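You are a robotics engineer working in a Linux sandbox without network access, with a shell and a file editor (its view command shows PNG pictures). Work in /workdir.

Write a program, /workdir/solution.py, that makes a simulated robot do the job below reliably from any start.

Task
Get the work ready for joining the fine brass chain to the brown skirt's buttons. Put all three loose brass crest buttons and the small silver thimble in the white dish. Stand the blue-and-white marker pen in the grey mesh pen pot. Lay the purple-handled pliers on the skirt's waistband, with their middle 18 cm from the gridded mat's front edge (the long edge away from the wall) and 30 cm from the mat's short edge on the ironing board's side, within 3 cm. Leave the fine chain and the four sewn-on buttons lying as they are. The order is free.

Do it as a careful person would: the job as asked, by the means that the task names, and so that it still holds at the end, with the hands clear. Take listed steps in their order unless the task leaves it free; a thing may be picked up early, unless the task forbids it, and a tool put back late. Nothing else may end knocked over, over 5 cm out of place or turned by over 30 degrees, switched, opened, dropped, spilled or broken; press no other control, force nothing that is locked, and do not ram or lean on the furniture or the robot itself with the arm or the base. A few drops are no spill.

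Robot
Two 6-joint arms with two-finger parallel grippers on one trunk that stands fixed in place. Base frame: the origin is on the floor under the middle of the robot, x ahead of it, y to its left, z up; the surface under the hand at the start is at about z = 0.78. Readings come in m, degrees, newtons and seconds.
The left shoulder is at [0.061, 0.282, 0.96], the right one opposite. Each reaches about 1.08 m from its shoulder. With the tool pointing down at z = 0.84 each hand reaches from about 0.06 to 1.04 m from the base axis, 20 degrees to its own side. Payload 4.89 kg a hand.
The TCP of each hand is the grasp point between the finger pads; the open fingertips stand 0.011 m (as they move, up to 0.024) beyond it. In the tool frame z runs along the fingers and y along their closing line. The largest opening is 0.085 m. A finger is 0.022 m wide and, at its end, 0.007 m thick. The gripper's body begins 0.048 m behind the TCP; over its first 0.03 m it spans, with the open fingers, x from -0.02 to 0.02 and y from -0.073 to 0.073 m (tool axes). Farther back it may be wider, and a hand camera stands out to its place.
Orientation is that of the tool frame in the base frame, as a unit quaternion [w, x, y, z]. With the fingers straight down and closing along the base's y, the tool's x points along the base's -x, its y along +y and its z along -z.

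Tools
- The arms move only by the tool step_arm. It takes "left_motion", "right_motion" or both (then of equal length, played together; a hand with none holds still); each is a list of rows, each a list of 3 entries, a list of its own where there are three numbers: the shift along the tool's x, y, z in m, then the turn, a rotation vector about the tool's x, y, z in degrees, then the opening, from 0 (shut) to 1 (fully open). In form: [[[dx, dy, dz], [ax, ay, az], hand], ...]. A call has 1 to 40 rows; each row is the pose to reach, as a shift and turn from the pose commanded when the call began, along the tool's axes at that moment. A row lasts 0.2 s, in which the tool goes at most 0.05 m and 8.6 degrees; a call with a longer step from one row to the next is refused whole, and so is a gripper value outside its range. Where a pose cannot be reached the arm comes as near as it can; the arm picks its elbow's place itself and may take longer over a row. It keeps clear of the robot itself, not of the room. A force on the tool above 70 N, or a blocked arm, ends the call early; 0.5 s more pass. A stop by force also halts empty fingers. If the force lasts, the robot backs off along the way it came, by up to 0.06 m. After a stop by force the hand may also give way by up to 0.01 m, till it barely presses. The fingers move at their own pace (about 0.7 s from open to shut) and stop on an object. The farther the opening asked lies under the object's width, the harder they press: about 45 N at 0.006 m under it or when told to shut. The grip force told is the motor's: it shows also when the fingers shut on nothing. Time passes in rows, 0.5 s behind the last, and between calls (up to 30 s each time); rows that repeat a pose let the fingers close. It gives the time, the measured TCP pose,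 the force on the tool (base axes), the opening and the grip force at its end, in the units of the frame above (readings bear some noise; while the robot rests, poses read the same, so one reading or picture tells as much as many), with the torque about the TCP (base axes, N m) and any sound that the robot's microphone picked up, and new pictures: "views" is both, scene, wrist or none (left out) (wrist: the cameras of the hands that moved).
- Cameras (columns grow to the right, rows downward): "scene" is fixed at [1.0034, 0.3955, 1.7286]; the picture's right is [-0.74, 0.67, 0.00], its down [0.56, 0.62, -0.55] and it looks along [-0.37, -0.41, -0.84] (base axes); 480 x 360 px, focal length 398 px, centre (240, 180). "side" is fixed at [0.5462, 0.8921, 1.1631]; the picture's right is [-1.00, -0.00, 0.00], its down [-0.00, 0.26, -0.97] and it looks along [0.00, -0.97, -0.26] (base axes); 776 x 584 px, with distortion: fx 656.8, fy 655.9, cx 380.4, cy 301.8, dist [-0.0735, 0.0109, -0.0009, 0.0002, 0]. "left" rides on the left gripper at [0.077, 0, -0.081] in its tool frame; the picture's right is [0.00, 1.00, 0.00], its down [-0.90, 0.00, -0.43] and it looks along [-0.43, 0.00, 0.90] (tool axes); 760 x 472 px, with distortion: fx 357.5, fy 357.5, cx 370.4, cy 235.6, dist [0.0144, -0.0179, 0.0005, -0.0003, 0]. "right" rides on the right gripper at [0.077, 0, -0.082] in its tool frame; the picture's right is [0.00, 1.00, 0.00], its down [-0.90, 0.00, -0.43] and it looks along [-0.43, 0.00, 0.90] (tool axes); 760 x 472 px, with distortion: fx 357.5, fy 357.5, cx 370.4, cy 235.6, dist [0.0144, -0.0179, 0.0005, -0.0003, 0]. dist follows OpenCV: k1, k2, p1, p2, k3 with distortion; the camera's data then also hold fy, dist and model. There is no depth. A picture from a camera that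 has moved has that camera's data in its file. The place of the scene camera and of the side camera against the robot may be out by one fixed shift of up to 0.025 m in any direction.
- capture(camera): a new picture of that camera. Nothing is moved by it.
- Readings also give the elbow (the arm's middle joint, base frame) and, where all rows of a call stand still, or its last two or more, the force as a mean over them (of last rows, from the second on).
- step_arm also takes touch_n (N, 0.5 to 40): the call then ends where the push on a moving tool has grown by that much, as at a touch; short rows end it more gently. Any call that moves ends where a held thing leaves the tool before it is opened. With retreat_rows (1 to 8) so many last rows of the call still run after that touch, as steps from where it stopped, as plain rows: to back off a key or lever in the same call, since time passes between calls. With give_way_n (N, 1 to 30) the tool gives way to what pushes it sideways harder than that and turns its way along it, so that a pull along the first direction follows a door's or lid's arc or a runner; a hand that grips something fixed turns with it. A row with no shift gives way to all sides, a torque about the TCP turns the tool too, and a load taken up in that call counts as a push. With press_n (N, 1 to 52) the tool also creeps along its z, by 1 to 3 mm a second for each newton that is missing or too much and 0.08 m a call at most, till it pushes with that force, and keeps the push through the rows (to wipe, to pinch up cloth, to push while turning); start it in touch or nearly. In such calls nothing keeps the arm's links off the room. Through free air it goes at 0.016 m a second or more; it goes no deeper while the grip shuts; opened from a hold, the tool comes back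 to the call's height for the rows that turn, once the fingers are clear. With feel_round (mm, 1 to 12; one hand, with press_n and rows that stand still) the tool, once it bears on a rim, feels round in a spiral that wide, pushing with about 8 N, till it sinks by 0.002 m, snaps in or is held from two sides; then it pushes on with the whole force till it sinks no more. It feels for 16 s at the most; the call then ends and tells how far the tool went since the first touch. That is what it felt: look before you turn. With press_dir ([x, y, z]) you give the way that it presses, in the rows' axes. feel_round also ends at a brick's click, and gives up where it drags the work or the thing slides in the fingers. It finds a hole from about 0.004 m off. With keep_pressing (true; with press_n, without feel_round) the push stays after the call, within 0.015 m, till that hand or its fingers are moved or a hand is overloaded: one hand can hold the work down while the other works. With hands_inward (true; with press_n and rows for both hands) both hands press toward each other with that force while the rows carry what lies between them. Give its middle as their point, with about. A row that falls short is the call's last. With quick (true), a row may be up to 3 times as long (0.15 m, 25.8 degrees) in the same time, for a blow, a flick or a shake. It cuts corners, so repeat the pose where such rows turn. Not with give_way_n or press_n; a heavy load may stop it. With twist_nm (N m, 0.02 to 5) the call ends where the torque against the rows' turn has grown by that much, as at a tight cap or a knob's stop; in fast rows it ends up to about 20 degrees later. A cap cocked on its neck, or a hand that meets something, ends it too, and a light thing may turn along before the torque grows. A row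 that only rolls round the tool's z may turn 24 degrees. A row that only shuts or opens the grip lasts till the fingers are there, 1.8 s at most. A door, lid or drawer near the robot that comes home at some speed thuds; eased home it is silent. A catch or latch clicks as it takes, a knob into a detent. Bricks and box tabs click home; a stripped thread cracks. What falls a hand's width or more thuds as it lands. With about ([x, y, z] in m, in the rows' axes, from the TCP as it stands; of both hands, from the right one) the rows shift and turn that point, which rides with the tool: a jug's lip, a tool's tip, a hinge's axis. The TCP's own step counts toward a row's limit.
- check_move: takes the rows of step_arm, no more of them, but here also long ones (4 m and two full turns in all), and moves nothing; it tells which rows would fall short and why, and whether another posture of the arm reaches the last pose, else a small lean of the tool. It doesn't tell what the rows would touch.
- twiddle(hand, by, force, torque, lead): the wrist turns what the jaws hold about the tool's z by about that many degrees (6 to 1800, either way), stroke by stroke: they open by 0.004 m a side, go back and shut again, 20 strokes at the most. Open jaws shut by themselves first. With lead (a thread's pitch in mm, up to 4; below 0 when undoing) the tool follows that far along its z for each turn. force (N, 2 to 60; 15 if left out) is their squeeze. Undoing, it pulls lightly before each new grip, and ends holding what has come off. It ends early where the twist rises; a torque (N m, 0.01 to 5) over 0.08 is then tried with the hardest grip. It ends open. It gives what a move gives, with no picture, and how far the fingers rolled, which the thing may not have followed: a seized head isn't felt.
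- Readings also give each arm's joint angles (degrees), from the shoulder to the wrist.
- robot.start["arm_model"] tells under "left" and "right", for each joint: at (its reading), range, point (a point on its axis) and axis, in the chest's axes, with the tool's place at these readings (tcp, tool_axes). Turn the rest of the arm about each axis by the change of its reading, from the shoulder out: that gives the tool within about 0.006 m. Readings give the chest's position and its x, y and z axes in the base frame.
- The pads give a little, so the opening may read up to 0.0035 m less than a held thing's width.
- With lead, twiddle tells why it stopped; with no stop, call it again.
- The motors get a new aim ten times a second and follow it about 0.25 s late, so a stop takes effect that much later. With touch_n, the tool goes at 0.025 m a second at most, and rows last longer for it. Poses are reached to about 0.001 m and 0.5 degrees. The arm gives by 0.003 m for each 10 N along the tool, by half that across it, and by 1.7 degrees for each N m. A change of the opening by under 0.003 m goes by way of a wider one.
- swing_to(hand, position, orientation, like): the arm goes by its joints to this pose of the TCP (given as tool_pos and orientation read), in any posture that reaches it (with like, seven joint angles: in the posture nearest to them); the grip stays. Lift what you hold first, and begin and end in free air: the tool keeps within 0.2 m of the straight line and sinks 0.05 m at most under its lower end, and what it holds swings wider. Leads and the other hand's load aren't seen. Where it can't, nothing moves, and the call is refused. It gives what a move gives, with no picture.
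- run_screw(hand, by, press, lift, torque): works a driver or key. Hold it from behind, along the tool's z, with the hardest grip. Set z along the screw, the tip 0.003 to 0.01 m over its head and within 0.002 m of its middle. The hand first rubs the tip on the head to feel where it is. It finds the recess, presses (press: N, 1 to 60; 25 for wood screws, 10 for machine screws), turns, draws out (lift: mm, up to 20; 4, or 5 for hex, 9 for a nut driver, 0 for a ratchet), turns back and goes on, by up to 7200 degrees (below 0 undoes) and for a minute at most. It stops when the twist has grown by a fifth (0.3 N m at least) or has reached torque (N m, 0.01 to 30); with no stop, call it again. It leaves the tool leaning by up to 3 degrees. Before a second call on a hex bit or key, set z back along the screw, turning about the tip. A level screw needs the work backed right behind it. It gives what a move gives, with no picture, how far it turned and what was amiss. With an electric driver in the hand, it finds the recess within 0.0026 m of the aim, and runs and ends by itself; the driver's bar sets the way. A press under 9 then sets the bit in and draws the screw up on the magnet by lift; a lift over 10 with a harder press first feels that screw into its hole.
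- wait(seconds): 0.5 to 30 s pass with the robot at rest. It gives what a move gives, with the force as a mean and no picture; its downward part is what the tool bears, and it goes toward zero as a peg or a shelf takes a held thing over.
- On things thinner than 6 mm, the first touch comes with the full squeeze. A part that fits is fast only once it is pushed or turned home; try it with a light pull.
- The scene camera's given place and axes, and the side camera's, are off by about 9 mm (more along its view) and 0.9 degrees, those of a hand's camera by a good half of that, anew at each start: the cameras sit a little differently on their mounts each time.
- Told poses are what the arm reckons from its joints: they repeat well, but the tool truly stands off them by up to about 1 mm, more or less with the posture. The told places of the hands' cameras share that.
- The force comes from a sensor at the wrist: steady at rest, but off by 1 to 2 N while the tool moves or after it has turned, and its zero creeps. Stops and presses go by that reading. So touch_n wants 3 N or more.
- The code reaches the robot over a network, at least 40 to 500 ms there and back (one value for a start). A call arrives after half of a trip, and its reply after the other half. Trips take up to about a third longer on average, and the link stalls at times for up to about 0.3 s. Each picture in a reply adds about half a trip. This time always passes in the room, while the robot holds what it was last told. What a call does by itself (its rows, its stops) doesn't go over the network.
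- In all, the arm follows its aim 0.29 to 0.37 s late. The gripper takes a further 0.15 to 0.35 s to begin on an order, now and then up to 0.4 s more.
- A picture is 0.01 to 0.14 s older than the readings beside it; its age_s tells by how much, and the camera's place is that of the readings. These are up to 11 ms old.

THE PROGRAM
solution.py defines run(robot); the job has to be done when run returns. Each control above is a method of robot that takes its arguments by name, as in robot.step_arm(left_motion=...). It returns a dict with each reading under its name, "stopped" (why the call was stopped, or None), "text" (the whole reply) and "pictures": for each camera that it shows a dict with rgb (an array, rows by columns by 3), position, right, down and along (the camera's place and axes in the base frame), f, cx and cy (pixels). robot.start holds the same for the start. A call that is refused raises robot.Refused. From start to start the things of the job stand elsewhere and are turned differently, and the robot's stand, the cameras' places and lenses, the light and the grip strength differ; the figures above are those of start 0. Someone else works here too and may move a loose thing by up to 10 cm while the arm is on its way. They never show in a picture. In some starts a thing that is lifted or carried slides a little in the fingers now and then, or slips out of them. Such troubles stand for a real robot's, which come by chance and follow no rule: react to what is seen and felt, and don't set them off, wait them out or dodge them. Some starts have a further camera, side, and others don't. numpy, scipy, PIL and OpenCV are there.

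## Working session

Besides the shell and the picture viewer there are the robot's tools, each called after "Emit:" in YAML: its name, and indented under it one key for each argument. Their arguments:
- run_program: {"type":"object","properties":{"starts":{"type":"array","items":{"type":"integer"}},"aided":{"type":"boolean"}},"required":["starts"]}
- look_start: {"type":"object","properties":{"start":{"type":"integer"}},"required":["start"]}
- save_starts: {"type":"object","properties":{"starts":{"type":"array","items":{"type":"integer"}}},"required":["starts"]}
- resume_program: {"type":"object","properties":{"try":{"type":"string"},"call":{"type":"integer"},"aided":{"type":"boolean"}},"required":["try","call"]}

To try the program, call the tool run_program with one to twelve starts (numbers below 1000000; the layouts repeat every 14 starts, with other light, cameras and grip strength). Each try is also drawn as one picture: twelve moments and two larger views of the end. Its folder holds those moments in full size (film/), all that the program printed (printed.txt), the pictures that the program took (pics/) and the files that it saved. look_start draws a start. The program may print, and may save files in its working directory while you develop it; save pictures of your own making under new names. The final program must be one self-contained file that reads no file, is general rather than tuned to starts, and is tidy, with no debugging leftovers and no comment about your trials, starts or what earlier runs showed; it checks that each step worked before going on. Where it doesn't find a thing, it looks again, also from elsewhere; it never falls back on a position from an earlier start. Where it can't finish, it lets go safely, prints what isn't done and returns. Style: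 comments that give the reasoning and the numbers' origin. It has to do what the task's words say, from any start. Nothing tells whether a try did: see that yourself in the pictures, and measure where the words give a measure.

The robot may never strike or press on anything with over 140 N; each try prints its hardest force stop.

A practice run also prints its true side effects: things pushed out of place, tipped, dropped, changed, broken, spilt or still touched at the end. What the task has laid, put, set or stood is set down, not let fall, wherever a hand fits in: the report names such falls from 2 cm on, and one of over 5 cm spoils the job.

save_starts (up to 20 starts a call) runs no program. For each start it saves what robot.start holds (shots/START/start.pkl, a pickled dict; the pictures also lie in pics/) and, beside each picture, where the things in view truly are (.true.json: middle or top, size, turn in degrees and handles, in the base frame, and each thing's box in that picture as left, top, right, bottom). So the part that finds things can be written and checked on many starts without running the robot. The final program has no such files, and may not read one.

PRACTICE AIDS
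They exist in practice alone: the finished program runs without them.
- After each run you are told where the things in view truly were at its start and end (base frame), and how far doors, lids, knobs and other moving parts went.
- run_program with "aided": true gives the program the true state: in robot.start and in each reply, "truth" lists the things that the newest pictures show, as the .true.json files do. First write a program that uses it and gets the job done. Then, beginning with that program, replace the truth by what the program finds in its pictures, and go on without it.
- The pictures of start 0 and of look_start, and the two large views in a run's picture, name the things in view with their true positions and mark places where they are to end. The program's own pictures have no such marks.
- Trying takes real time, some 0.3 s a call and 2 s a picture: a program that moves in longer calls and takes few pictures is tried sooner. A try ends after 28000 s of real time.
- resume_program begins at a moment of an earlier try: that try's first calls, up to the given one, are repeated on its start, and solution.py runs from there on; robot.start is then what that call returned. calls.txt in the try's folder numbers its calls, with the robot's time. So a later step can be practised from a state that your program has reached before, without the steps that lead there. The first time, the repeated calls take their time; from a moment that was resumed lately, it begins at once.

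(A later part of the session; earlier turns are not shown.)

Emit:
run_program:
  starts: [0,1,2,3,4,5,6,7,8,9,10,11]
  aided: true

```text
start 0: the program ran to its end; ended at 257 s after 164 calls; force stops 0; side effects: none; picture: runs/012_start0/film.png
truly, at the start (base frame, m): spare crest button middle [0.78, 0.25, 0.785], turned -70.0 degrees; white dish middle [0.584, 0.264, 0.79], turned -29.0 degrees; spare crest button middle [0.765, 0.21, 0.785], turned 40.0 degrees; spare crest button middle [0.835, 0.26, 0.785], turned -150.0 degrees; thimble middle [0.462, 0.194, 0.791], turned 130.0 degrees; fabric marker middle [0.515, -0.025, 0.789], turned -100.0 degrees; pen pot middle [0.643, -0.245, 0.829], turned -22.0 degrees; chain-nose pliers middle [0.665, -0.095, 0.784], turned 0.0 degrees; gathered skirt middle [0.992, -0.155, 0.786], its own corners [[0.848, -0.002, 0.789], [0.864, -0.311, 0.788], [1.247, -0.427, 0.783], [1.24, 0.106, 0.783]], 100% lying open; fine brass chain middle [0.918, -0.088, 0.788]; chain-nose pliers grip middle [0.663, -0.074, 0.783], turned to 17.0 degrees (shut 17.0, open 0.0)
truly, at the end (base frame, m): spare crest button middle [0.78, 0.25, 0.785], turned -70.0 degrees; white dish middle [0.584, 0.264, 0.79], turned -29.0 degrees; spare crest button middle [0.765, 0.21, 0.785], turned 40.0 degrees; spare crest button middle [0.824, 0.241, 0.785], turned -164.0 degrees; thimble middle [0.462, 0.194, 0.791], turned 130.0 degrees; fabric marker middle [0.515, -0.025, 0.789], turned -100.0 degrees; pen pot middle [0.643, -0.245, 0.829], turned -22.0 degrees; chain-nose pliers middle [0.665, -0.095, 0.784], turned 0.0 degrees; gathered skirt middle [0.992, -0.155, 0.786], its own corners [[0.848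, -0.002, 0.789], [0.864, -0.311, 0.788], [1.247, -0.427, 0.783], [1.24, 0.106, 0.783]], 100% lying open; fine brass chain middle [0.918, -0.088, 0.788]; marking chalk middle [0.973, 0.233, 0.786], turned -70.0 degrees; thread spool middle [0.92, 0.405, 0.801], turned -90.0 degrees; notebook middle [0.87, 0.57, 0.786], turned -84.0 degrees; sewn crest button middle [0.87, -0.111, 0.786], turned -89.0 degrees; chain-nose pliers grip middle [0.663, -0.074, 0.783], turned to 17.0 degrees (shut 17.0, open 0.0); sewn crest button middle [0.905, -0.109, 0.786], turned -58.0 degrees
truly, parts that move: chain-nose pliers grip turns from 17 (shut) to 0 (open) degrees: 17 at the start, 17 to 17 on the way, 17 at the end
(6, 0, 0.9) 5 / 19 295- 275- 268- 250- 243- 231- 224- 216C 185C 158- 147C 139- 134- 119- dz -0.0005

start 1: the program ran to its end; ended at 272 s after 161 calls; force stops 0; side effects: none; picture: runs/012_start1/film.png
truly, at the start (base frame, m): spare crest button middle [0.78, 0.3, 0.785], turned -70.0 degrees; white dish middle [0.503, 0.199, 0.79], turned -10.0 degrees; spare crest button middle [0.765, 0.26, 0.785], turned 40.0 degrees; spare crest button middle [0.835, 0.31, 0.785], turned -150.0 degrees; thimble middle [0.652, 0.219, 0.791], turned -45.0 degrees; fabric marker middle [0.52, -0.059, 0.789], turned 54.0 degrees; pen pot middle [0.62, -0.459, 0.829], turned -53.0 degrees; chain-nose pliers middle [0.662, 0.099, 0.784], turned 0.0 degrees; gathered skirt middle [0.992, -0.105, 0.786], its own corners [[0.848, 0.048, 0.789], [0.864, -0.262, 0.788], [1.247, -0.377, 0.783], [1.24, 0.155, 0.783]], 100% lying open; fine brass chain middle [0.918, -0.038, 0.788]; chain-nose pliers grip middle [0.66, 0.12, 0.783], turned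 to 17.0 degrees (shut 17.0, open 0.0)
truly, at the end (base frame, m): spare crest button middle [0.78, 0.3, 0.785], turned -70.0 degrees; white dish middle [0.503, 0.199, 0.79], turned -10.0 degrees; spare crest button middle [0.765, 0.26, 0.785], turned 40.0 degrees; spare crest button middle [0.846, 0.278, 0.785], turned -142.0 degrees; thimble middle [0.652, 0.219, 0.791], turned -45.0 degrees; fabric marker middle [0.52, -0.059, 0.789], turned 54.0 degrees; pen pot middle [0.62, -0.459, 0.829], turned -53.0 degrees; chain-nose pliers middle [0.662, 0.099, 0.784], turned 0.0 degrees; gathered skirt middle [0.992, -0.105, 0.786], its own corners [[0.848, 0.048, 0.789], [0.864, -0.262, 0.788], [1.247, -0.377, 0.783], [1.24, 0.155, 0.783]], 100% lying open; fine brass chain middle [0.918, -0.038, 0.788]; marking chalk middle [0.973, 0.283, 0.786], turned -70.0 degrees; thread spool middle [0.92, 0.455, 0.801], turned -90.0 degrees; chain-nose pliers grip middle [0.66, 0.12, 0.783], turned to 17.0 degrees (shut 17.0, open 0.0); ruler middle [1.15, 0.39, 0.781], turned 0.0 degrees; sewn crest button middle [0.87, -0.061, 0.786], turned -89.0 degrees; sewn crest button middle [0.905, -0.06, 0.786], turned -58.0 degrees
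truly, parts that move: chain-nose pliers grip turns from 17 (shut) to 0 (open) degrees: 17 at the start, 17 to 17 on the way, 17 at the end
(6, 2.5, 0.9) 5 / 19 305- 295- 275- 266- 260C 252- 242- 223- 214C 202- 183- 163- 155- 145- dz -0.0002

start 2: the program ran to its end; ended at 377 s after 207 calls; force stops 0; side effects: none; picture: runs/012_start2/film.png
truly, at the start (base frame, m): spare crest button middle [0.78, 0.25, 0.785], turned -70.0 degrees; white dish middle [0.513, 0.36, 0.79], turned -97.0 degrees; spare crest button middle [0.765, 0.21, 0.785], turned 40.0 degrees; spare crest button middle [0.835, 0.26, 0.785], turned -150.0 degrees; thimble middle [0.529, 0.531, 0.791], turned 100.0 degrees; fabric marker middle [0.57, -0.13, 0.789], turned 161.0 degrees; pen pot middle [0.621, -0.417, 0.829], turned 144.0 degrees; chain-nose pliers middle [0.62, 0.073, 0.784], turned 0.0 degrees; gathered skirt middle [0.992, -0.155, 0.786], its own corners [[0.848, -0.002, 0.789], [0.864, -0.311, 0.788], [1.247, -0.427, 0.783], [1.24, 0.106, 0.783]], 100% lying open; fine brass chain middle [0.918, -0.088, 0.788]; chain-nose pliers grip middle [0.618, 0.094, 0.783], turned to 17.0 degrees (shut 17.0, open 0.0)
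truly, at the end (base frame, m): spare crest button middle [0.78, 0.25, 0.785], turned -70.0 degrees; white dish middle [0.513, 0.36, 0.79], turned -97.0 degrees; spare crest button middle [0.765, 0.21, 0.785], turned 40.0 degrees; spare crest button middle [0.839, 0.23, 0.785], turned -137.0 degrees; thimble middle [0.529, 0.531, 0.791], turned 100.0 degrees; fabric marker middle [0.57, -0.13, 0.789], turned 161.0 degrees; pen pot middle [0.621, -0.417, 0.829], turned 144.0 degrees; chain-nose pliers middle [0.62, 0.073, 0.784], turned 0.0 degrees; gathered skirt middle [0.992, -0.155, 0.786], its own corners [[0.848, -0.002, 0.789], [0.864, -0.311, 0.788], [1.247, -0.427, 0.783], [1.24, 0.106, 0.783]], 100% lying open; fine brass chain middle [0.918, -0.088, 0.788]; marking chalk middle [0.973, 0.233, 0.786], turned -70.0 degrees; thread spool middle [0.92, 0.405, 0.801], turned -90.0 degrees; thread spool middle [0.98, 0.41, 0.801], turned -90.0 degrees; chain-nose pliers grip middle [0.618, 0.094, 0.783], turned to 17.0 degrees (shut 17.0, open 0.0); ruler middle [1.15, 0.34, 0.781], turned 0.0 degrees; sewn crest button middle [0.87, -0.111, 0.786], turned -89.0 degrees
truly, parts that move: chain-nose pliers grip turns from 17 (shut) to 0 (open) degrees: 17 at the start, 17 to 17 on the way, 17 at the end
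(10, 0, 0.9) 17 / 19 175C 139L dz -0.0006

start 3: the program ran to its end; ended at 253 s after 172 calls; force stops 0; side effects: none; picture: runs/012_start3/film.png
truly, at the start (base frame, m): spare crest button middle [0.78, 0.3, 0.785], turned -70.0 degrees; white dish middle [0.554, 0.273, 0.79], turned -140.0 degrees; spare crest button middle [0.765, 0.26, 0.785], turned 40.0 degrees; spare crest button middle [0.835, 0.31, 0.785], turned -150.0 degrees; thimble middle [0.688, 0.483, 0.791], turned 101.0 degrees; fabric marker middle [0.579, -0.11, 0.789], turned 170.0 degrees; pen pot middle [0.512, -0.369, 0.829], turned -10.0 degrees; chain-nose pliers middle [0.628, -0.002, 0.784], turned 0.0 degrees; gathered skirt middle [0.992, -0.105, 0.786], its own corners [[0.848, 0.048, 0.789], [0.864, -0.261, 0.788], [1.247, -0.377, 0.783], [1.24, 0.156, 0.783]], 100% lying open; fine brass chain middle [0.918, -0.038, 0.788]; chain-nose pliers grip middle [0.626, 0.019, 0.783], turned to 17.0 degrees (shut 17.0, open 0.0)
truly, at the end (base frame, m): spare crest button middle [0.78, 0.3, 0.785], turned -70.0 degrees; white dish middle [0.554, 0.273, 0.79], turned -140.0 degrees; spare crest button middle [0.765, 0.26, 0.785], turned 40.0 degrees; spare crest button middle [0.842, 0.279, 0.785], turned -153.0 degrees; thimble middle [0.688, 0.483, 0.791], turned 101.0 degrees; fabric marker middle [0.579, -0.11, 0.789], turned 170.0 degrees; pen pot middle [0.512, -0.369, 0.829], turned -10.0 degrees; chain-nose pliers middle [0.628, -0.002, 0.784], turned 0.0 degrees; gathered skirt middle [0.992, -0.105, 0.786], its own corners [[0.848, 0.048, 0.789], [0.864, -0.261, 0.788], [1.247, -0.377, 0.783], [1.24, 0.156, 0.783]], 100% lying open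; fine brass chain middle [0.918, -0.038, 0.788]; marking chalk middle [0.973, 0.283, 0.786], turned -70.0 degrees; thread spool middle [0.92, 0.455, 0.801], turned -90.0 degrees; thread spool middle [0.98, 0.46, 0.801], turned -90.0 degrees; ruler middle [1.15, 0.39, 0.781], turned 0.0 degrees; chain-nose pliers grip middle [0.626, 0.019, 0.783], turned to 17.0 degrees (shut 17.0, open 0.0); sewn crest button middle [0.87, -0.061, 0.786], turned -89.0 degrees
truly, parts that move: chain-nose pliers grip turns from 17 (shut) to 0 (open) degrees: 17 at the start, 17 to 17 on the way, 17 at the end
(10, 2.5, 0.9) 9 / 19 295L 274- 267- 253- 243- 223- 199- 180- 161- 132- dz 0.0005

start 4: the program ran to its end; ended at 221 s after 153 calls; force stops 0; side effects: skirt is still touched; picture: runs/012_start4/film.png
truly, at the start (base frame, m): spare crest button middle [0.78, 0.25, 0.785], turned -70.0 degrees; white dish middle [0.62, 0.301, 0.79], turned 178.0 degrees; spare crest button middle [0.765, 0.21, 0.785], turned 40.0 degrees; spare crest button middle [0.835, 0.26, 0.785], turned -150.0 degrees; thimble middle [0.594, 0.074, 0.791], turned -11.0 degrees; fabric marker middle [0.542, -0.274, 0.789], turned -67.0 degrees; pen pot middle [0.647, -0.32, 0.829], turned -101.0 degrees; chain-nose pliers middle [0.636, -0.055, 0.784], turned 0.0 degrees; gathered skirt middle [0.992, -0.155, 0.786], its own corners [[0.848, -0.002, 0.789], [0.864, -0.312, 0.788], [1.247, -0.427, 0.783], [1.24, 0.105, 0.783]], 100% lying open; fine brass chain middle [0.918, -0.088, 0.788]; chain-nose pliers grip middle [0.634, -0.034, 0.783], turned to 17.0 degrees (shut 17.0, open 0.0)
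truly, at the end (base frame, m): spare crest button middle [0.78, 0.25, 0.785], turned -70.0 degrees; white dish middle [0.62, 0.301, 0.79], turned 178.0 degrees; spare crest button middle [0.765, 0.21, 0.785], turned 40.0 degrees; spare crest button middle [0.885, 0.049, 0.785], turned 6.0 degrees; thimble middle [0.594, 0.074, 0.791], turned -11.0 degrees; fabric marker middle [0.542, -0.274, 0.789], turned -67.0 degrees; pen pot middle [0.647, -0.32, 0.829], turned -101.0 degrees; chain-nose pliers middle [0.636, -0.055, 0.784], turned 0.0 degrees; gathered skirt middle [0.992, -0.155, 0.786], its own corners [[0.848, -0.002, 0.786], [0.864, -0.312, 0.788], [1.247, -0.427, 0.783], [1.241, 0.105, 0.783]], 100% lying open; fine brass chain middle [0.918, -0.088, 0.787]; sewn crest button middle [0.87, -0.111, 0.786], turned -89.0 degrees; sewn crest button middle [0.905, -0.11, 0.787], turned -58.0 degrees; sewn crest button middle [0.877, -0.205, 0.787], turned -93.0 degrees; sewn crest button middle [0.911, -0.204, 0.786], turned -97.0 degrees; gridded craft mat middle [1.035, -0.15, 0.781], turned -90.0 degrees; marking chalk middle [0.973, 0.233, 0.786], turned -70.0 degrees
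truly, parts that move: chain-nose pliers grip turns from 17 (shut) to 0 (open) degrees: 17 at the start, 17 to 17 on the way, 17 at the end
(10, -2, 0.9) 2 / 19 284- 277- 160C 115- 107- 100- 72- 62- 54- 42C 73L 60- 54- 42C 78- 69- 57- dz -0.0001

start 5: the program ran to its end; ended at 307 s after 179 calls; force stops 0; side effects: none; picture: runs/012_start5/film.png
truly, at the start (base frame, m): spare crest button middle [0.78, 0.25, 0.785], turned -70.0 degrees; white dish middle [0.51, 0.066, 0.79], turned 90.0 degrees; spare crest button middle [0.765, 0.21, 0.785], turned 40.0 degrees; spare crest button middle [0.835, 0.26, 0.785], turned -150.0 degrees; thimble middle [0.69, 0.234, 0.791], turned -143.0 degrees; fabric marker middle [0.688, -0.112, 0.789], turned 85.0 degrees; pen pot middle [0.611, -0.237, 0.829], turned -84.0 degrees; chain-nose pliers middle [0.656, 0.004, 0.784], turned 0.0 degrees; gathered skirt middle [0.992, -0.155, 0.786], its own corners [[0.848, -0.002, 0.789], [0.864, -0.311, 0.788], [1.247, -0.427, 0.783], [1.24, 0.106, 0.783]], 100% lying open; fine brass chain middle [0.918, -0.088, 0.788]; chain-nose pliers grip middle [0.654, 0.025, 0.783], turned to 17.0 degrees (shut 17.0, open 0.0)
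truly, at the end (base frame, m): spare crest button middle [0.78, 0.25, 0.785], turned -70.0 degrees; white dish middle [0.51, 0.066, 0.79], turned 90.0 degrees; spare crest button middle [0.765, 0.21, 0.785], turned 40.0 degrees; spare crest button middle [0.841, 0.23, 0.785], turned -129.0 degrees; thimble middle [0.69, 0.234, 0.791], turned -143.0 degrees; fabric marker middle [0.688, -0.112, 0.789], turned 85.0 degrees; pen pot middle [0.611, -0.237, 0.829], turned -84.0 degrees; chain-nose pliers middle [0.656, 0.004, 0.784], turned 0.0 degrees; gathered skirt middle [0.992, -0.155, 0.786], its own corners [[0.848, -0.002, 0.789], [0.864, -0.311, 0.788], [1.247, -0.427, 0.783], [1.24, 0.106, 0.783]], 100% lying open; fine brass chain middle [0.918, -0.088, 0.788]; marking chalk middle [0.973, 0.233, 0.786], turned -70.0 degrees; thread spool middle [0.92, 0.405, 0.801], turned -90.0 degrees; thread spool middle [0.98, 0.41, 0.801], turned -90.0 degrees; chain-nose pliers grip middle [0.654, 0.025, 0.783], turned to 17.0 degrees (shut 17.0, open 0.0); ruler middle [1.15, 0.34, 0.781], turned 0.0 degrees; sewn crest button middle [0.87, -0.111, 0.786], turned -89.0 degrees
truly, parts that move: chain-nose pliers grip turns from 17 (shut) to 0 (open) degrees: 17 at the start, 17 to 17 on the way, 17 at the end
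(14, 1, 0.9) 8 / 19 305C 315- 290- 280C 269- 259C 244- 224- 212C 184- 177- dz -0.0008

start 6: the program crashed; ended at 100 s after 72 calls; force stops 0; side effects: none; picture: runs/012_start6/film.png
truly, at the start (base frame, m): spare crest button middle [0.78, 0.3, 0.785], turned -70.0 degrees; white dish middle [0.51, 0.174, 0.79], turned 8.0 degrees; spare crest button middle [0.765, 0.26, 0.785], turned 40.0 degrees; spare crest button middle [0.835, 0.31, 0.785], turned -150.0 degrees; thimble middle [0.686, 0.216, 0.791], turned 40.0 degrees; fabric marker middle [0.608, 0.03, 0.789], turned 146.0 degrees; pen pot middle [0.634, -0.156, 0.829], turned -80.0 degrees; chain-nose pliers middle [0.603, -0.045, 0.784], turned 0.0 degrees; gathered skirt middle [0.992, -0.105, 0.786], its own corners [[0.848, 0.048, 0.789], [0.864, -0.262, 0.788], [1.247, -0.377, 0.783], [1.24, 0.155, 0.783]], 100% lying open; fine brass chain middle [0.918, -0.038, 0.788]; chain-nose pliers grip middle [0.601, -0.024, 0.783], turned to 17.0 degrees (shut 17.0, open 0.0)
truly, at the end (base frame, m): spare crest button middle [0.78, 0.3, 0.785], turned -70.0 degrees; white dish middle [0.51, 0.174, 0.79], turned 8.0 degrees; spare crest button middle [0.765, 0.26, 0.785], turned 40.0 degrees; spare crest button middle [0.843, 0.223, 0.785], turned -147.0 degrees; thimble middle [0.686, 0.216, 0.791], turned 40.0 degrees; fabric marker middle [0.608, 0.03, 0.789], turned 146.0 degrees; pen pot middle [0.634, -0.156, 0.829], turned -80.0 degrees; chain-nose pliers middle [0.603, -0.045, 0.784], turned 0.0 degrees; gathered skirt middle [0.992, -0.105, 0.786], its own corners [[0.848, 0.048, 0.789], [0.864, -0.262, 0.788], [1.247, -0.377, 0.783], [1.24, 0.155,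 0.783]], 100% lying open; fine brass chain middle [0.918, -0.038, 0.788]; marking chalk middle [0.973, 0.283, 0.786], turned -70.0 degrees; thread spool middle [0.92, 0.455, 0.801], turned -90.0 degrees; thread spool middle [0.98, 0.46, 0.801], turned -90.0 degrees; sewn crest button middle [0.87, -0.061, 0.786], turned -89.0 degrees; sewn crest button middle [0.905, -0.06, 0.786], turned -58.0 degrees; chain-nose pliers grip middle [0.601, -0.024, 0.783], turned to 17.0 degrees (shut 17.0, open 0.0)
truly, parts that move: chain-nose pliers grip turns from 17 (shut) to 0 (open) degrees: 17 at the start, 17 to 17 on the way, 17 at the end
Traceback (most recent call last):
  File "solution.py", line 81, in run
    L.ask=.034; L.move(p+[0,0,.007],yaw,lean); L.move(p-[0,0,.008],step=.003,touch_n=4); z=L.p[2]
                                               ~~~~~~^^^^^^^^^^^^^^^^^^^^^^^^^^^^^^^^^^
  File "solution.py", line 25, in move
    s.r=s.robot.step_arm(**{s.side+'_motion':rows},**kw); s.yaw,s.lean=yaw,lean
        ~~~~~~~~~~~~~~~~^^^^^^^^^^^^^^^^^^^^^^^^^^^^^^^^
Refused: row 1 steps farther than a row can; nothing moved

start 7: the program ran to its end; ended at 246 s after 175 calls; force stops 0; side effects: none; picture: runs/012_start7/film.png
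truly, at the start (base frame, m): spare crest button middle [0.73, 0.25, 0.785], turned -70.0 degrees; white dish middle [0.532, 0.408, 0.79], turned -20.0 degrees; spare crest button middle [0.715, 0.21, 0.785], turned 40.0 degrees; spare crest button middle [0.785, 0.26, 0.785], turned -150.0 degrees; thimble middle [0.531, 0.496, 0.791], turned -155.0 degrees; fabric marker middle [0.472, 0.057, 0.789], turned 162.0 degrees; pen pot middle [0.513, -0.375, 0.829], turned -6.0 degrees; chain-nose pliers middle [0.603, -0.018, 0.784], turned 0.0 degrees; gathered skirt middle [0.942, -0.155, 0.786], its own corners [[0.798, -0.002, 0.789], [0.814, -0.312, 0.788], [1.197, -0.427, 0.783], [1.19, 0.105, 0.783]], 100% lying open; fine brass chain middle [0.868, -0.088, 0.788]; chain-nose pliers grip middle [0.601, 0.003, 0.783], turned to 17.0 degrees (shut 17.0, open 0.0); sewn crest button middle [0.82, -0.111, 0.786], turned -89.0 degrees; sewn crest button middle [0.827, -0.205, 0.787], turned -93.0 degrees; sewn crest button middle [0.855, -0.11, 0.786], turned -58.0 degrees; sewn crest button middle [0.861, -0.204, 0.786], turned -97.0 degrees
truly, at the end (base frame, m): spare crest button middle [0.73, 0.25, 0.785], turned -70.0 degrees; white dish middle [0.532, 0.408, 0.79], turned -20.0 degrees; spare crest button middle [0.715, 0.21, 0.785], turned 40.0 degrees; spare crest button middle [0.789, 0.23, 0.785], turned -137.0 degrees; thimble middle [0.531, 0.496, 0.791], turned -155.0 degrees; fabric marker middle [0.472, 0.057, 0.789], turned 162.0 degrees; pen pot middle [0.513, -0.375, 0.829], turned -6.0 degrees; chain-nose pliers middle [0.603, -0.018, 0.784], turned 0.0 degrees; gathered skirt middle [0.942, -0.155, 0.786], its own corners [[0.798, -0.002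, 0.789], [0.814, -0.312, 0.788], [1.197, -0.427, 0.783], [1.19, 0.105, 0.783]], 100% lying open; fine brass chain middle [0.868, -0.088, 0.788]; marking chalk middle [0.923, 0.233, 0.786], turned -70.0 degrees; thread spool middle [0.87, 0.405, 0.801], turned -90.0 degrees; thread spool middle [0.93, 0.41, 0.801], turned -90.0 degrees; chain-nose pliers grip middle [0.601, 0.003, 0.783], turned to 17.0 degrees (shut 17.0, open 0.0); ruler middle [1.1, 0.34, 0.781], turned 0.0 degrees; notebook middle [0.82, 0.57, 0.786], turned -84.0 degrees
truly, parts that move: chain-nose pliers grip turns from 17 (shut) to 0 (open) degrees: 17 at the start, 17 to 17 on the way, 17 at the end
(30, 2, 0.9) 9 / 19 305- 302- 288L 273- 261- 244- 228L 227- 221L 161L dz -0.0005

start 8: the program crashed; ended at 100 s after 71 calls; force stops 0; side effects: none; picture: runs/012_start8/film.png
truly, at the start (base frame, m): spare crest button middle [0.78, 0.3, 0.785], turned -70.0 degrees; white dish middle [0.647, 0.176, 0.79], turned 6.0 degrees; spare crest button middle [0.765, 0.26, 0.785], turned 40.0 degrees; spare crest button middle [0.835, 0.31, 0.785], turned -150.0 degrees; thimble middle [0.682, 0.537, 0.791], turned 14.0 degrees; fabric marker middle [0.633, -0.285, 0.789], turned -172.0 degrees; pen pot middle [0.486, -0.101, 0.829], turned 96.0 degrees; chain-nose pliers middle [0.605, -0.018, 0.784], turned 0.0 degrees; gathered skirt middle [0.992, -0.105, 0.786], its own corners [[0.848, 0.048, 0.789], [0.864, -0.261, 0.788], [1.247, -0.377, 0.783], [1.24, 0.156, 0.783]], 100% lying open; fine brass chain middle [0.918, -0.038, 0.788]; chain-nose pliers grip middle [0.603, 0.003, 0.783], turned to 17.0 degrees (shut 17.0, open 0.0)
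truly, at the end (base frame, m): spare crest button middle [0.78, 0.3, 0.785], turned -70.0 degrees; white dish middle [0.647, 0.176, 0.79], turned 6.0 degrees; spare crest button middle [0.765, 0.26, 0.785], turned 40.0 degrees; spare crest button middle [0.841, 0.277, 0.785], turned -143.0 degrees; thimble middle [0.682, 0.537, 0.791], turned 14.0 degrees; fabric marker middle [0.633, -0.285, 0.789], turned -172.0 degrees; pen pot middle [0.486, -0.101, 0.829], turned 96.0 degrees; chain-nose pliers middle [0.605, -0.018, 0.784], turned 0.0 degrees; gathered skirt middle [0.992, -0.105, 0.786], its own corners [[0.848, 0.048, 0.789], [0.864, -0.261, 0.788], [1.247, -0.377, 0.783], [1.24, 0.156, 0.783]], 100% lying open; fine brass chain middle [0.918, -0.038, 0.788]; marking chalk middle [0.973, 0.283, 0.786], turned -70.0 degrees; thread spool middle [0.92, 0.455, 0.801], turned -90.0 degrees; thread spool middle [0.98, 0.46, 0.801], turned -90.0 degrees; ruler middle [1.15, 0.39, 0.781], turned 0.0 degrees; sewn crest button middle [0.87, -0.061, 0.786], turned -89.0 degrees; sewn crest button middle [0.905, -0.059, 0.786], turned -58.0 degrees
truly, parts that move: chain-nose pliers grip turns from 17 (shut) to 0 (open) degrees: 17 at the start, 17 to 17 on the way, 17 at the end
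Traceback (most recent call last):
  File "solution.py", line 81, in run
    L.ask=.034; L.move(p+[0,0,.007],yaw,lean); L.move(p-[0,0,.008],step=.003,touch_n=4); z=L.p[2]
                                               ~~~~~~^^^^^^^^^^^^^^^^^^^^^^^^^^^^^^^^^^
  File "solution.py", line 25, in move
    s.r=s.robot.step_arm(**{s.side+'_motion':rows},**kw); s.yaw,s.lean=yaw,lean
        ~~~~~~~~~~~~~~~~^^^^^^^^^^^^^^^^^^^^^^^^^^^^^^^^
Refused: row 1 steps farther than a row can; nothing moved

start 9: the program crashed; ended at 61 s after 42 calls; force stops 0; side effects: none; picture: runs/012_start9/film.png
truly, at the start (base frame, m): spare crest button middle [0.78, 0.25, 0.785], turned -70.0 degrees; white dish middle [0.508, 0.321, 0.79], turned -100.0 degrees; spare crest button middle [0.765, 0.21, 0.785], turned 40.0 degrees; spare crest button middle [0.835, 0.26, 0.785], turned -150.0 degrees; thimble middle [0.57, 0.436, 0.791], turned -6.0 degrees; fabric marker middle [0.609, -0.101, 0.789], turned 13.0 degrees; pen pot middle [0.586, -0.281, 0.829], turned 10.0 degrees; chain-nose pliers middle [0.599, 0.016, 0.784], turned 0.0 degrees; gathered skirt middle [0.992, -0.155, 0.786], its own corners [[0.848, -0.002, 0.789], [0.864, -0.311, 0.788], [1.247, -0.427, 0.783], [1.24, 0.106, 0.783]], 100% lying open; fine brass chain middle [0.918, -0.088, 0.788]; notebook middle [0.87, 0.57, 0.786], turned -84.0 degrees; chain-nose pliers grip middle [0.597, 0.037, 0.783], turned to 17.0 degrees (shut 17.0, open 0.0); thread spool middle [0.92, 0.405, 0.801], turned -90.0 degrees; thread spool middle [0.98, 0.41, 0.801], turned -90.0 degrees
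truly, at the end (base frame, m): spare crest button middle [0.78, 0.25, 0.785], turned -70.0 degrees; white dish middle [0.508, 0.321, 0.79], turned -100.0 degrees; spare crest button middle [0.765, 0.21, 0.785], turned 40.0 degrees; spare crest button middle [0.835, 0.201, 0.785], turned 157.0 degrees; thimble middle [0.57, 0.436, 0.791], turned -6.0 degrees; fabric marker middle [0.609, -0.101, 0.789], turned 13.0 degrees; pen pot middle [0.586, -0.281, 0.829], turned 10.0 degrees; chain-nose pliers middle [0.599, 0.016, 0.784], turned 0.0 degrees; gathered skirt middle [0.992, -0.155, 0.786], its own corners [[0.848, -0.002, 0.789], [0.864, -0.311, 0.788], [1.247, -0.427, 0.783], [1.24, 0.106, 0.783]], 100% lying open; fine brass chain middle [0.918, -0.088, 0.788]; marking chalk middle [0.973, 0.233, 0.786], turned -70.0 degrees; thread spool middle [0.92, 0.405, 0.801], turned -90.0 degrees; thread spool middle [0.98, 0.41, 0.801], turned -90.0 degrees; chain-nose pliers grip middle [0.597, 0.037, 0.783], turned to 17.0 degrees (shut 17.0, open 0.0); sewn crest button middle [0.87, -0.111, 0.786], turned -89.0 degrees; sewn crest button middle [0.905, -0.109, 0.786], turned -58.0 degrees
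truly, parts that move: chain-nose pliers grip turns from 17 (shut) to 0 (open) degrees: 17 at the start, 17 to 17 on the way, 17 at the end
Traceback (most recent call last):
  File "solution.py", line 81, in run
    L.ask=.034; L.move(p+[0,0,.007],yaw,lean); L.move(p-[0,0,.008],step=.003,touch_n=4); z=L.p[2]
                                               ~~~~~~^^^^^^^^^^^^^^^^^^^^^^^^^^^^^^^^^^
  File "solution.py", line 25, in move
    s.r=s.robot.step_arm(**{s.side+'_motion':rows},**kw); s.yaw,s.lean=yaw,lean
        ~~~~~~~~~~~~~~~~^^^^^^^^^^^^^^^^^^^^^^^^^^^^^^^^
Refused: row 1 steps farther than a row can; nothing moved

start 10: the program ran to its end; ended at 272 s after 183 calls; force stops 0; side effects: none; picture: runs/012_start10/film.png
truly, at the start (base frame, m): spare crest button middle [0.73, 0.25, 0.785], turned -70.0 degrees; white dish middle [0.519, 0.124, 0.79], turned 80.0 degrees; spare crest button middle [0.715, 0.21, 0.785], turned 40.0 degrees; spare crest button middle [0.785, 0.26, 0.785], turned -150.0 degrees; thimble middle [0.563, 0.281, 0.791], turned -158.0 degrees; fabric marker middle [0.626, -0.185, 0.789], turned -104.0 degrees; pen pot middle [0.436, -0.18, 0.829], turned -3.0 degrees; chain-nose pliers middle [0.571, -0.085, 0.784], turned 0.0 degrees; gathered skirt middle [0.942, -0.155, 0.786], its own corners [[0.798, -0.002, 0.789], [0.814, -0.312, 0.788], [1.197, -0.427, 0.783], [1.19, 0.105, 0.783]], 100% lying open; fine brass chain middle [0.868, -0.088, 0.788]; chain-nose pliers grip middle [0.569, -0.064, 0.783], turned to 17.0 degrees (shut 17.0, open 0.0); sewn crest button middle [0.827, -0.205, 0.787], turned -93.0 degrees; sewn crest button middle [0.82, -0.111, 0.786], turned -89.0 degrees
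truly, at the end (base frame, m): spare crest button middle [0.73, 0.25, 0.785], turned -70.0 degrees; white dish middle [0.519, 0.124, 0.79], turned 80.0 degrees; spare crest button middle [0.715, 0.21, 0.785], turned 40.0 degrees; spare crest button middle [0.79, 0.23, 0.785], turned -176.0 degrees; thimble middle [0.563, 0.281, 0.791], turned -158.0 degrees; fabric marker middle [0.626, -0.185, 0.789], turned -104.0 degrees; pen pot middle [0.436, -0.18, 0.829], turned -3.0 degrees; chain-nose pliers middle [0.571, -0.085, 0.784], turned 0.0 degrees; gathered skirt middle [0.942, -0.155, 0.786], its own corners [[0.798, -0.002, 0.789], [0.814, -0.312, 0.788], [1.197, -0.427, 0.783], [1.19, 0.105, 0.783]], 100% lying open; fine brass chain middle [0.868, -0.088, 0.788]; marking chalk middle [0.923, 0.233, 0.786], turned -70.0 degrees; thread spool middle [0.87, 0.405, 0.801], turned -90.0 degrees; ruler middle [1.1, 0.34, 0.781], turned 0.0 degrees; sewn crest button middle [0.82, -0.111, 0.786], turned -89.0 degrees; sewn crest button middle [0.855, -0.11, 0.786], turned -58.0 degrees; chain-nose pliers grip middle [0.569, -0.064, 0.783], turned to 17.0 degrees (shut 17.0, open 0.0)
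truly, parts that move: chain-nose pliers grip turns from 17 (shut) to 0 (open) degrees: 17 at the start, 17 to 17 on the way, 17 at the end
(10, 0, 0) 15 / 19 268- 239C 207L 201C dz -0.0006

start 11: the program ran to its end; ended at 246 s after 180 calls; force stops 0; side effects: none; picture: runs/012_start11/film.png
truly, at the start (base frame, m): spare crest button middle [0.73, 0.2, 0.785], turned -70.0 degrees; white dish middle [0.543, 0.063, 0.79], turned -41.0 degrees; spare crest button middle [0.715, 0.16, 0.785], turned 40.0 degrees; spare crest button middle [0.785, 0.21, 0.785], turned -150.0 degrees; thimble middle [0.624, 0.184, 0.791], turned -34.0 degrees; fabric marker middle [0.598, -0.26, 0.789], turned 129.0 degrees; pen pot middle [0.616, -0.534, 0.829], turned -30.0 degrees; chain-nose pliers middle [0.62, -0.151, 0.784], turned 0.0 degrees; gathered skirt middle [0.942, -0.205, 0.786], its own corners [[0.798, -0.052, 0.789], [0.814, -0.362, 0.788], [1.197, -0.477, 0.783], [1.19, 0.055, 0.783]], 100% lying open; fine brass chain middle [0.868, -0.138, 0.788]; chain-nose pliers grip middle [0.618, -0.13, 0.783], turned to 17.0 degrees (shut 17.0, open 0.0)
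truly, at the end (base frame, m): spare crest button middle [0.73, 0.2, 0.785], turned -70.0 degrees; white dish middle [0.543, 0.063, 0.79], turned -41.0 degrees; spare crest button middle [0.715, 0.16, 0.785], turned 40.0 degrees; spare crest button middle [0.791, 0.18, 0.785], turned -151.0 degrees; thimble middle [0.624, 0.184, 0.791], turned -34.0 degrees; fabric marker middle [0.598, -0.26, 0.789], turned 129.0 degrees; pen pot middle [0.616, -0.534, 0.829], turned -30.0 degrees; chain-nose pliers middle [0.62, -0.151, 0.784], turned 0.0 degrees; gathered skirt middle [0.942, -0.205, 0.786], its own corners [[0.798, -0.052, 0.789], [0.814, -0.362, 0.788], [1.197, -0.477, 0.783], [1.19, 0.055, 0.783]], 100% lying open; fine brass chain middle [0.868, -0.138, 0.788]; marking chalk middle [0.923, 0.183, 0.786], turned -70.0 degrees; thread spool middle [0.87, 0.355, 0.801], turned -90.0 degrees; thread spool middle [0.93, 0.36, 0.801], turned -90.0 degrees; ruler middle [1.1, 0.29, 0.781], turned 0.0 degrees; notebook middle [0.82, 0.52, 0.786], turned -84.0 degrees; lint roller middle [1.01, 0.48, 0.806], turned -86.0 degrees
truly, parts that move: chain-nose pliers grip turns from 17 (shut) to 0 (open) degrees: 17 at the start, 17 to 17 on the way, 17 at the end
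(30, 0, 0) 15 / 19 295L 266L 222L 136L dz 0.0000
```

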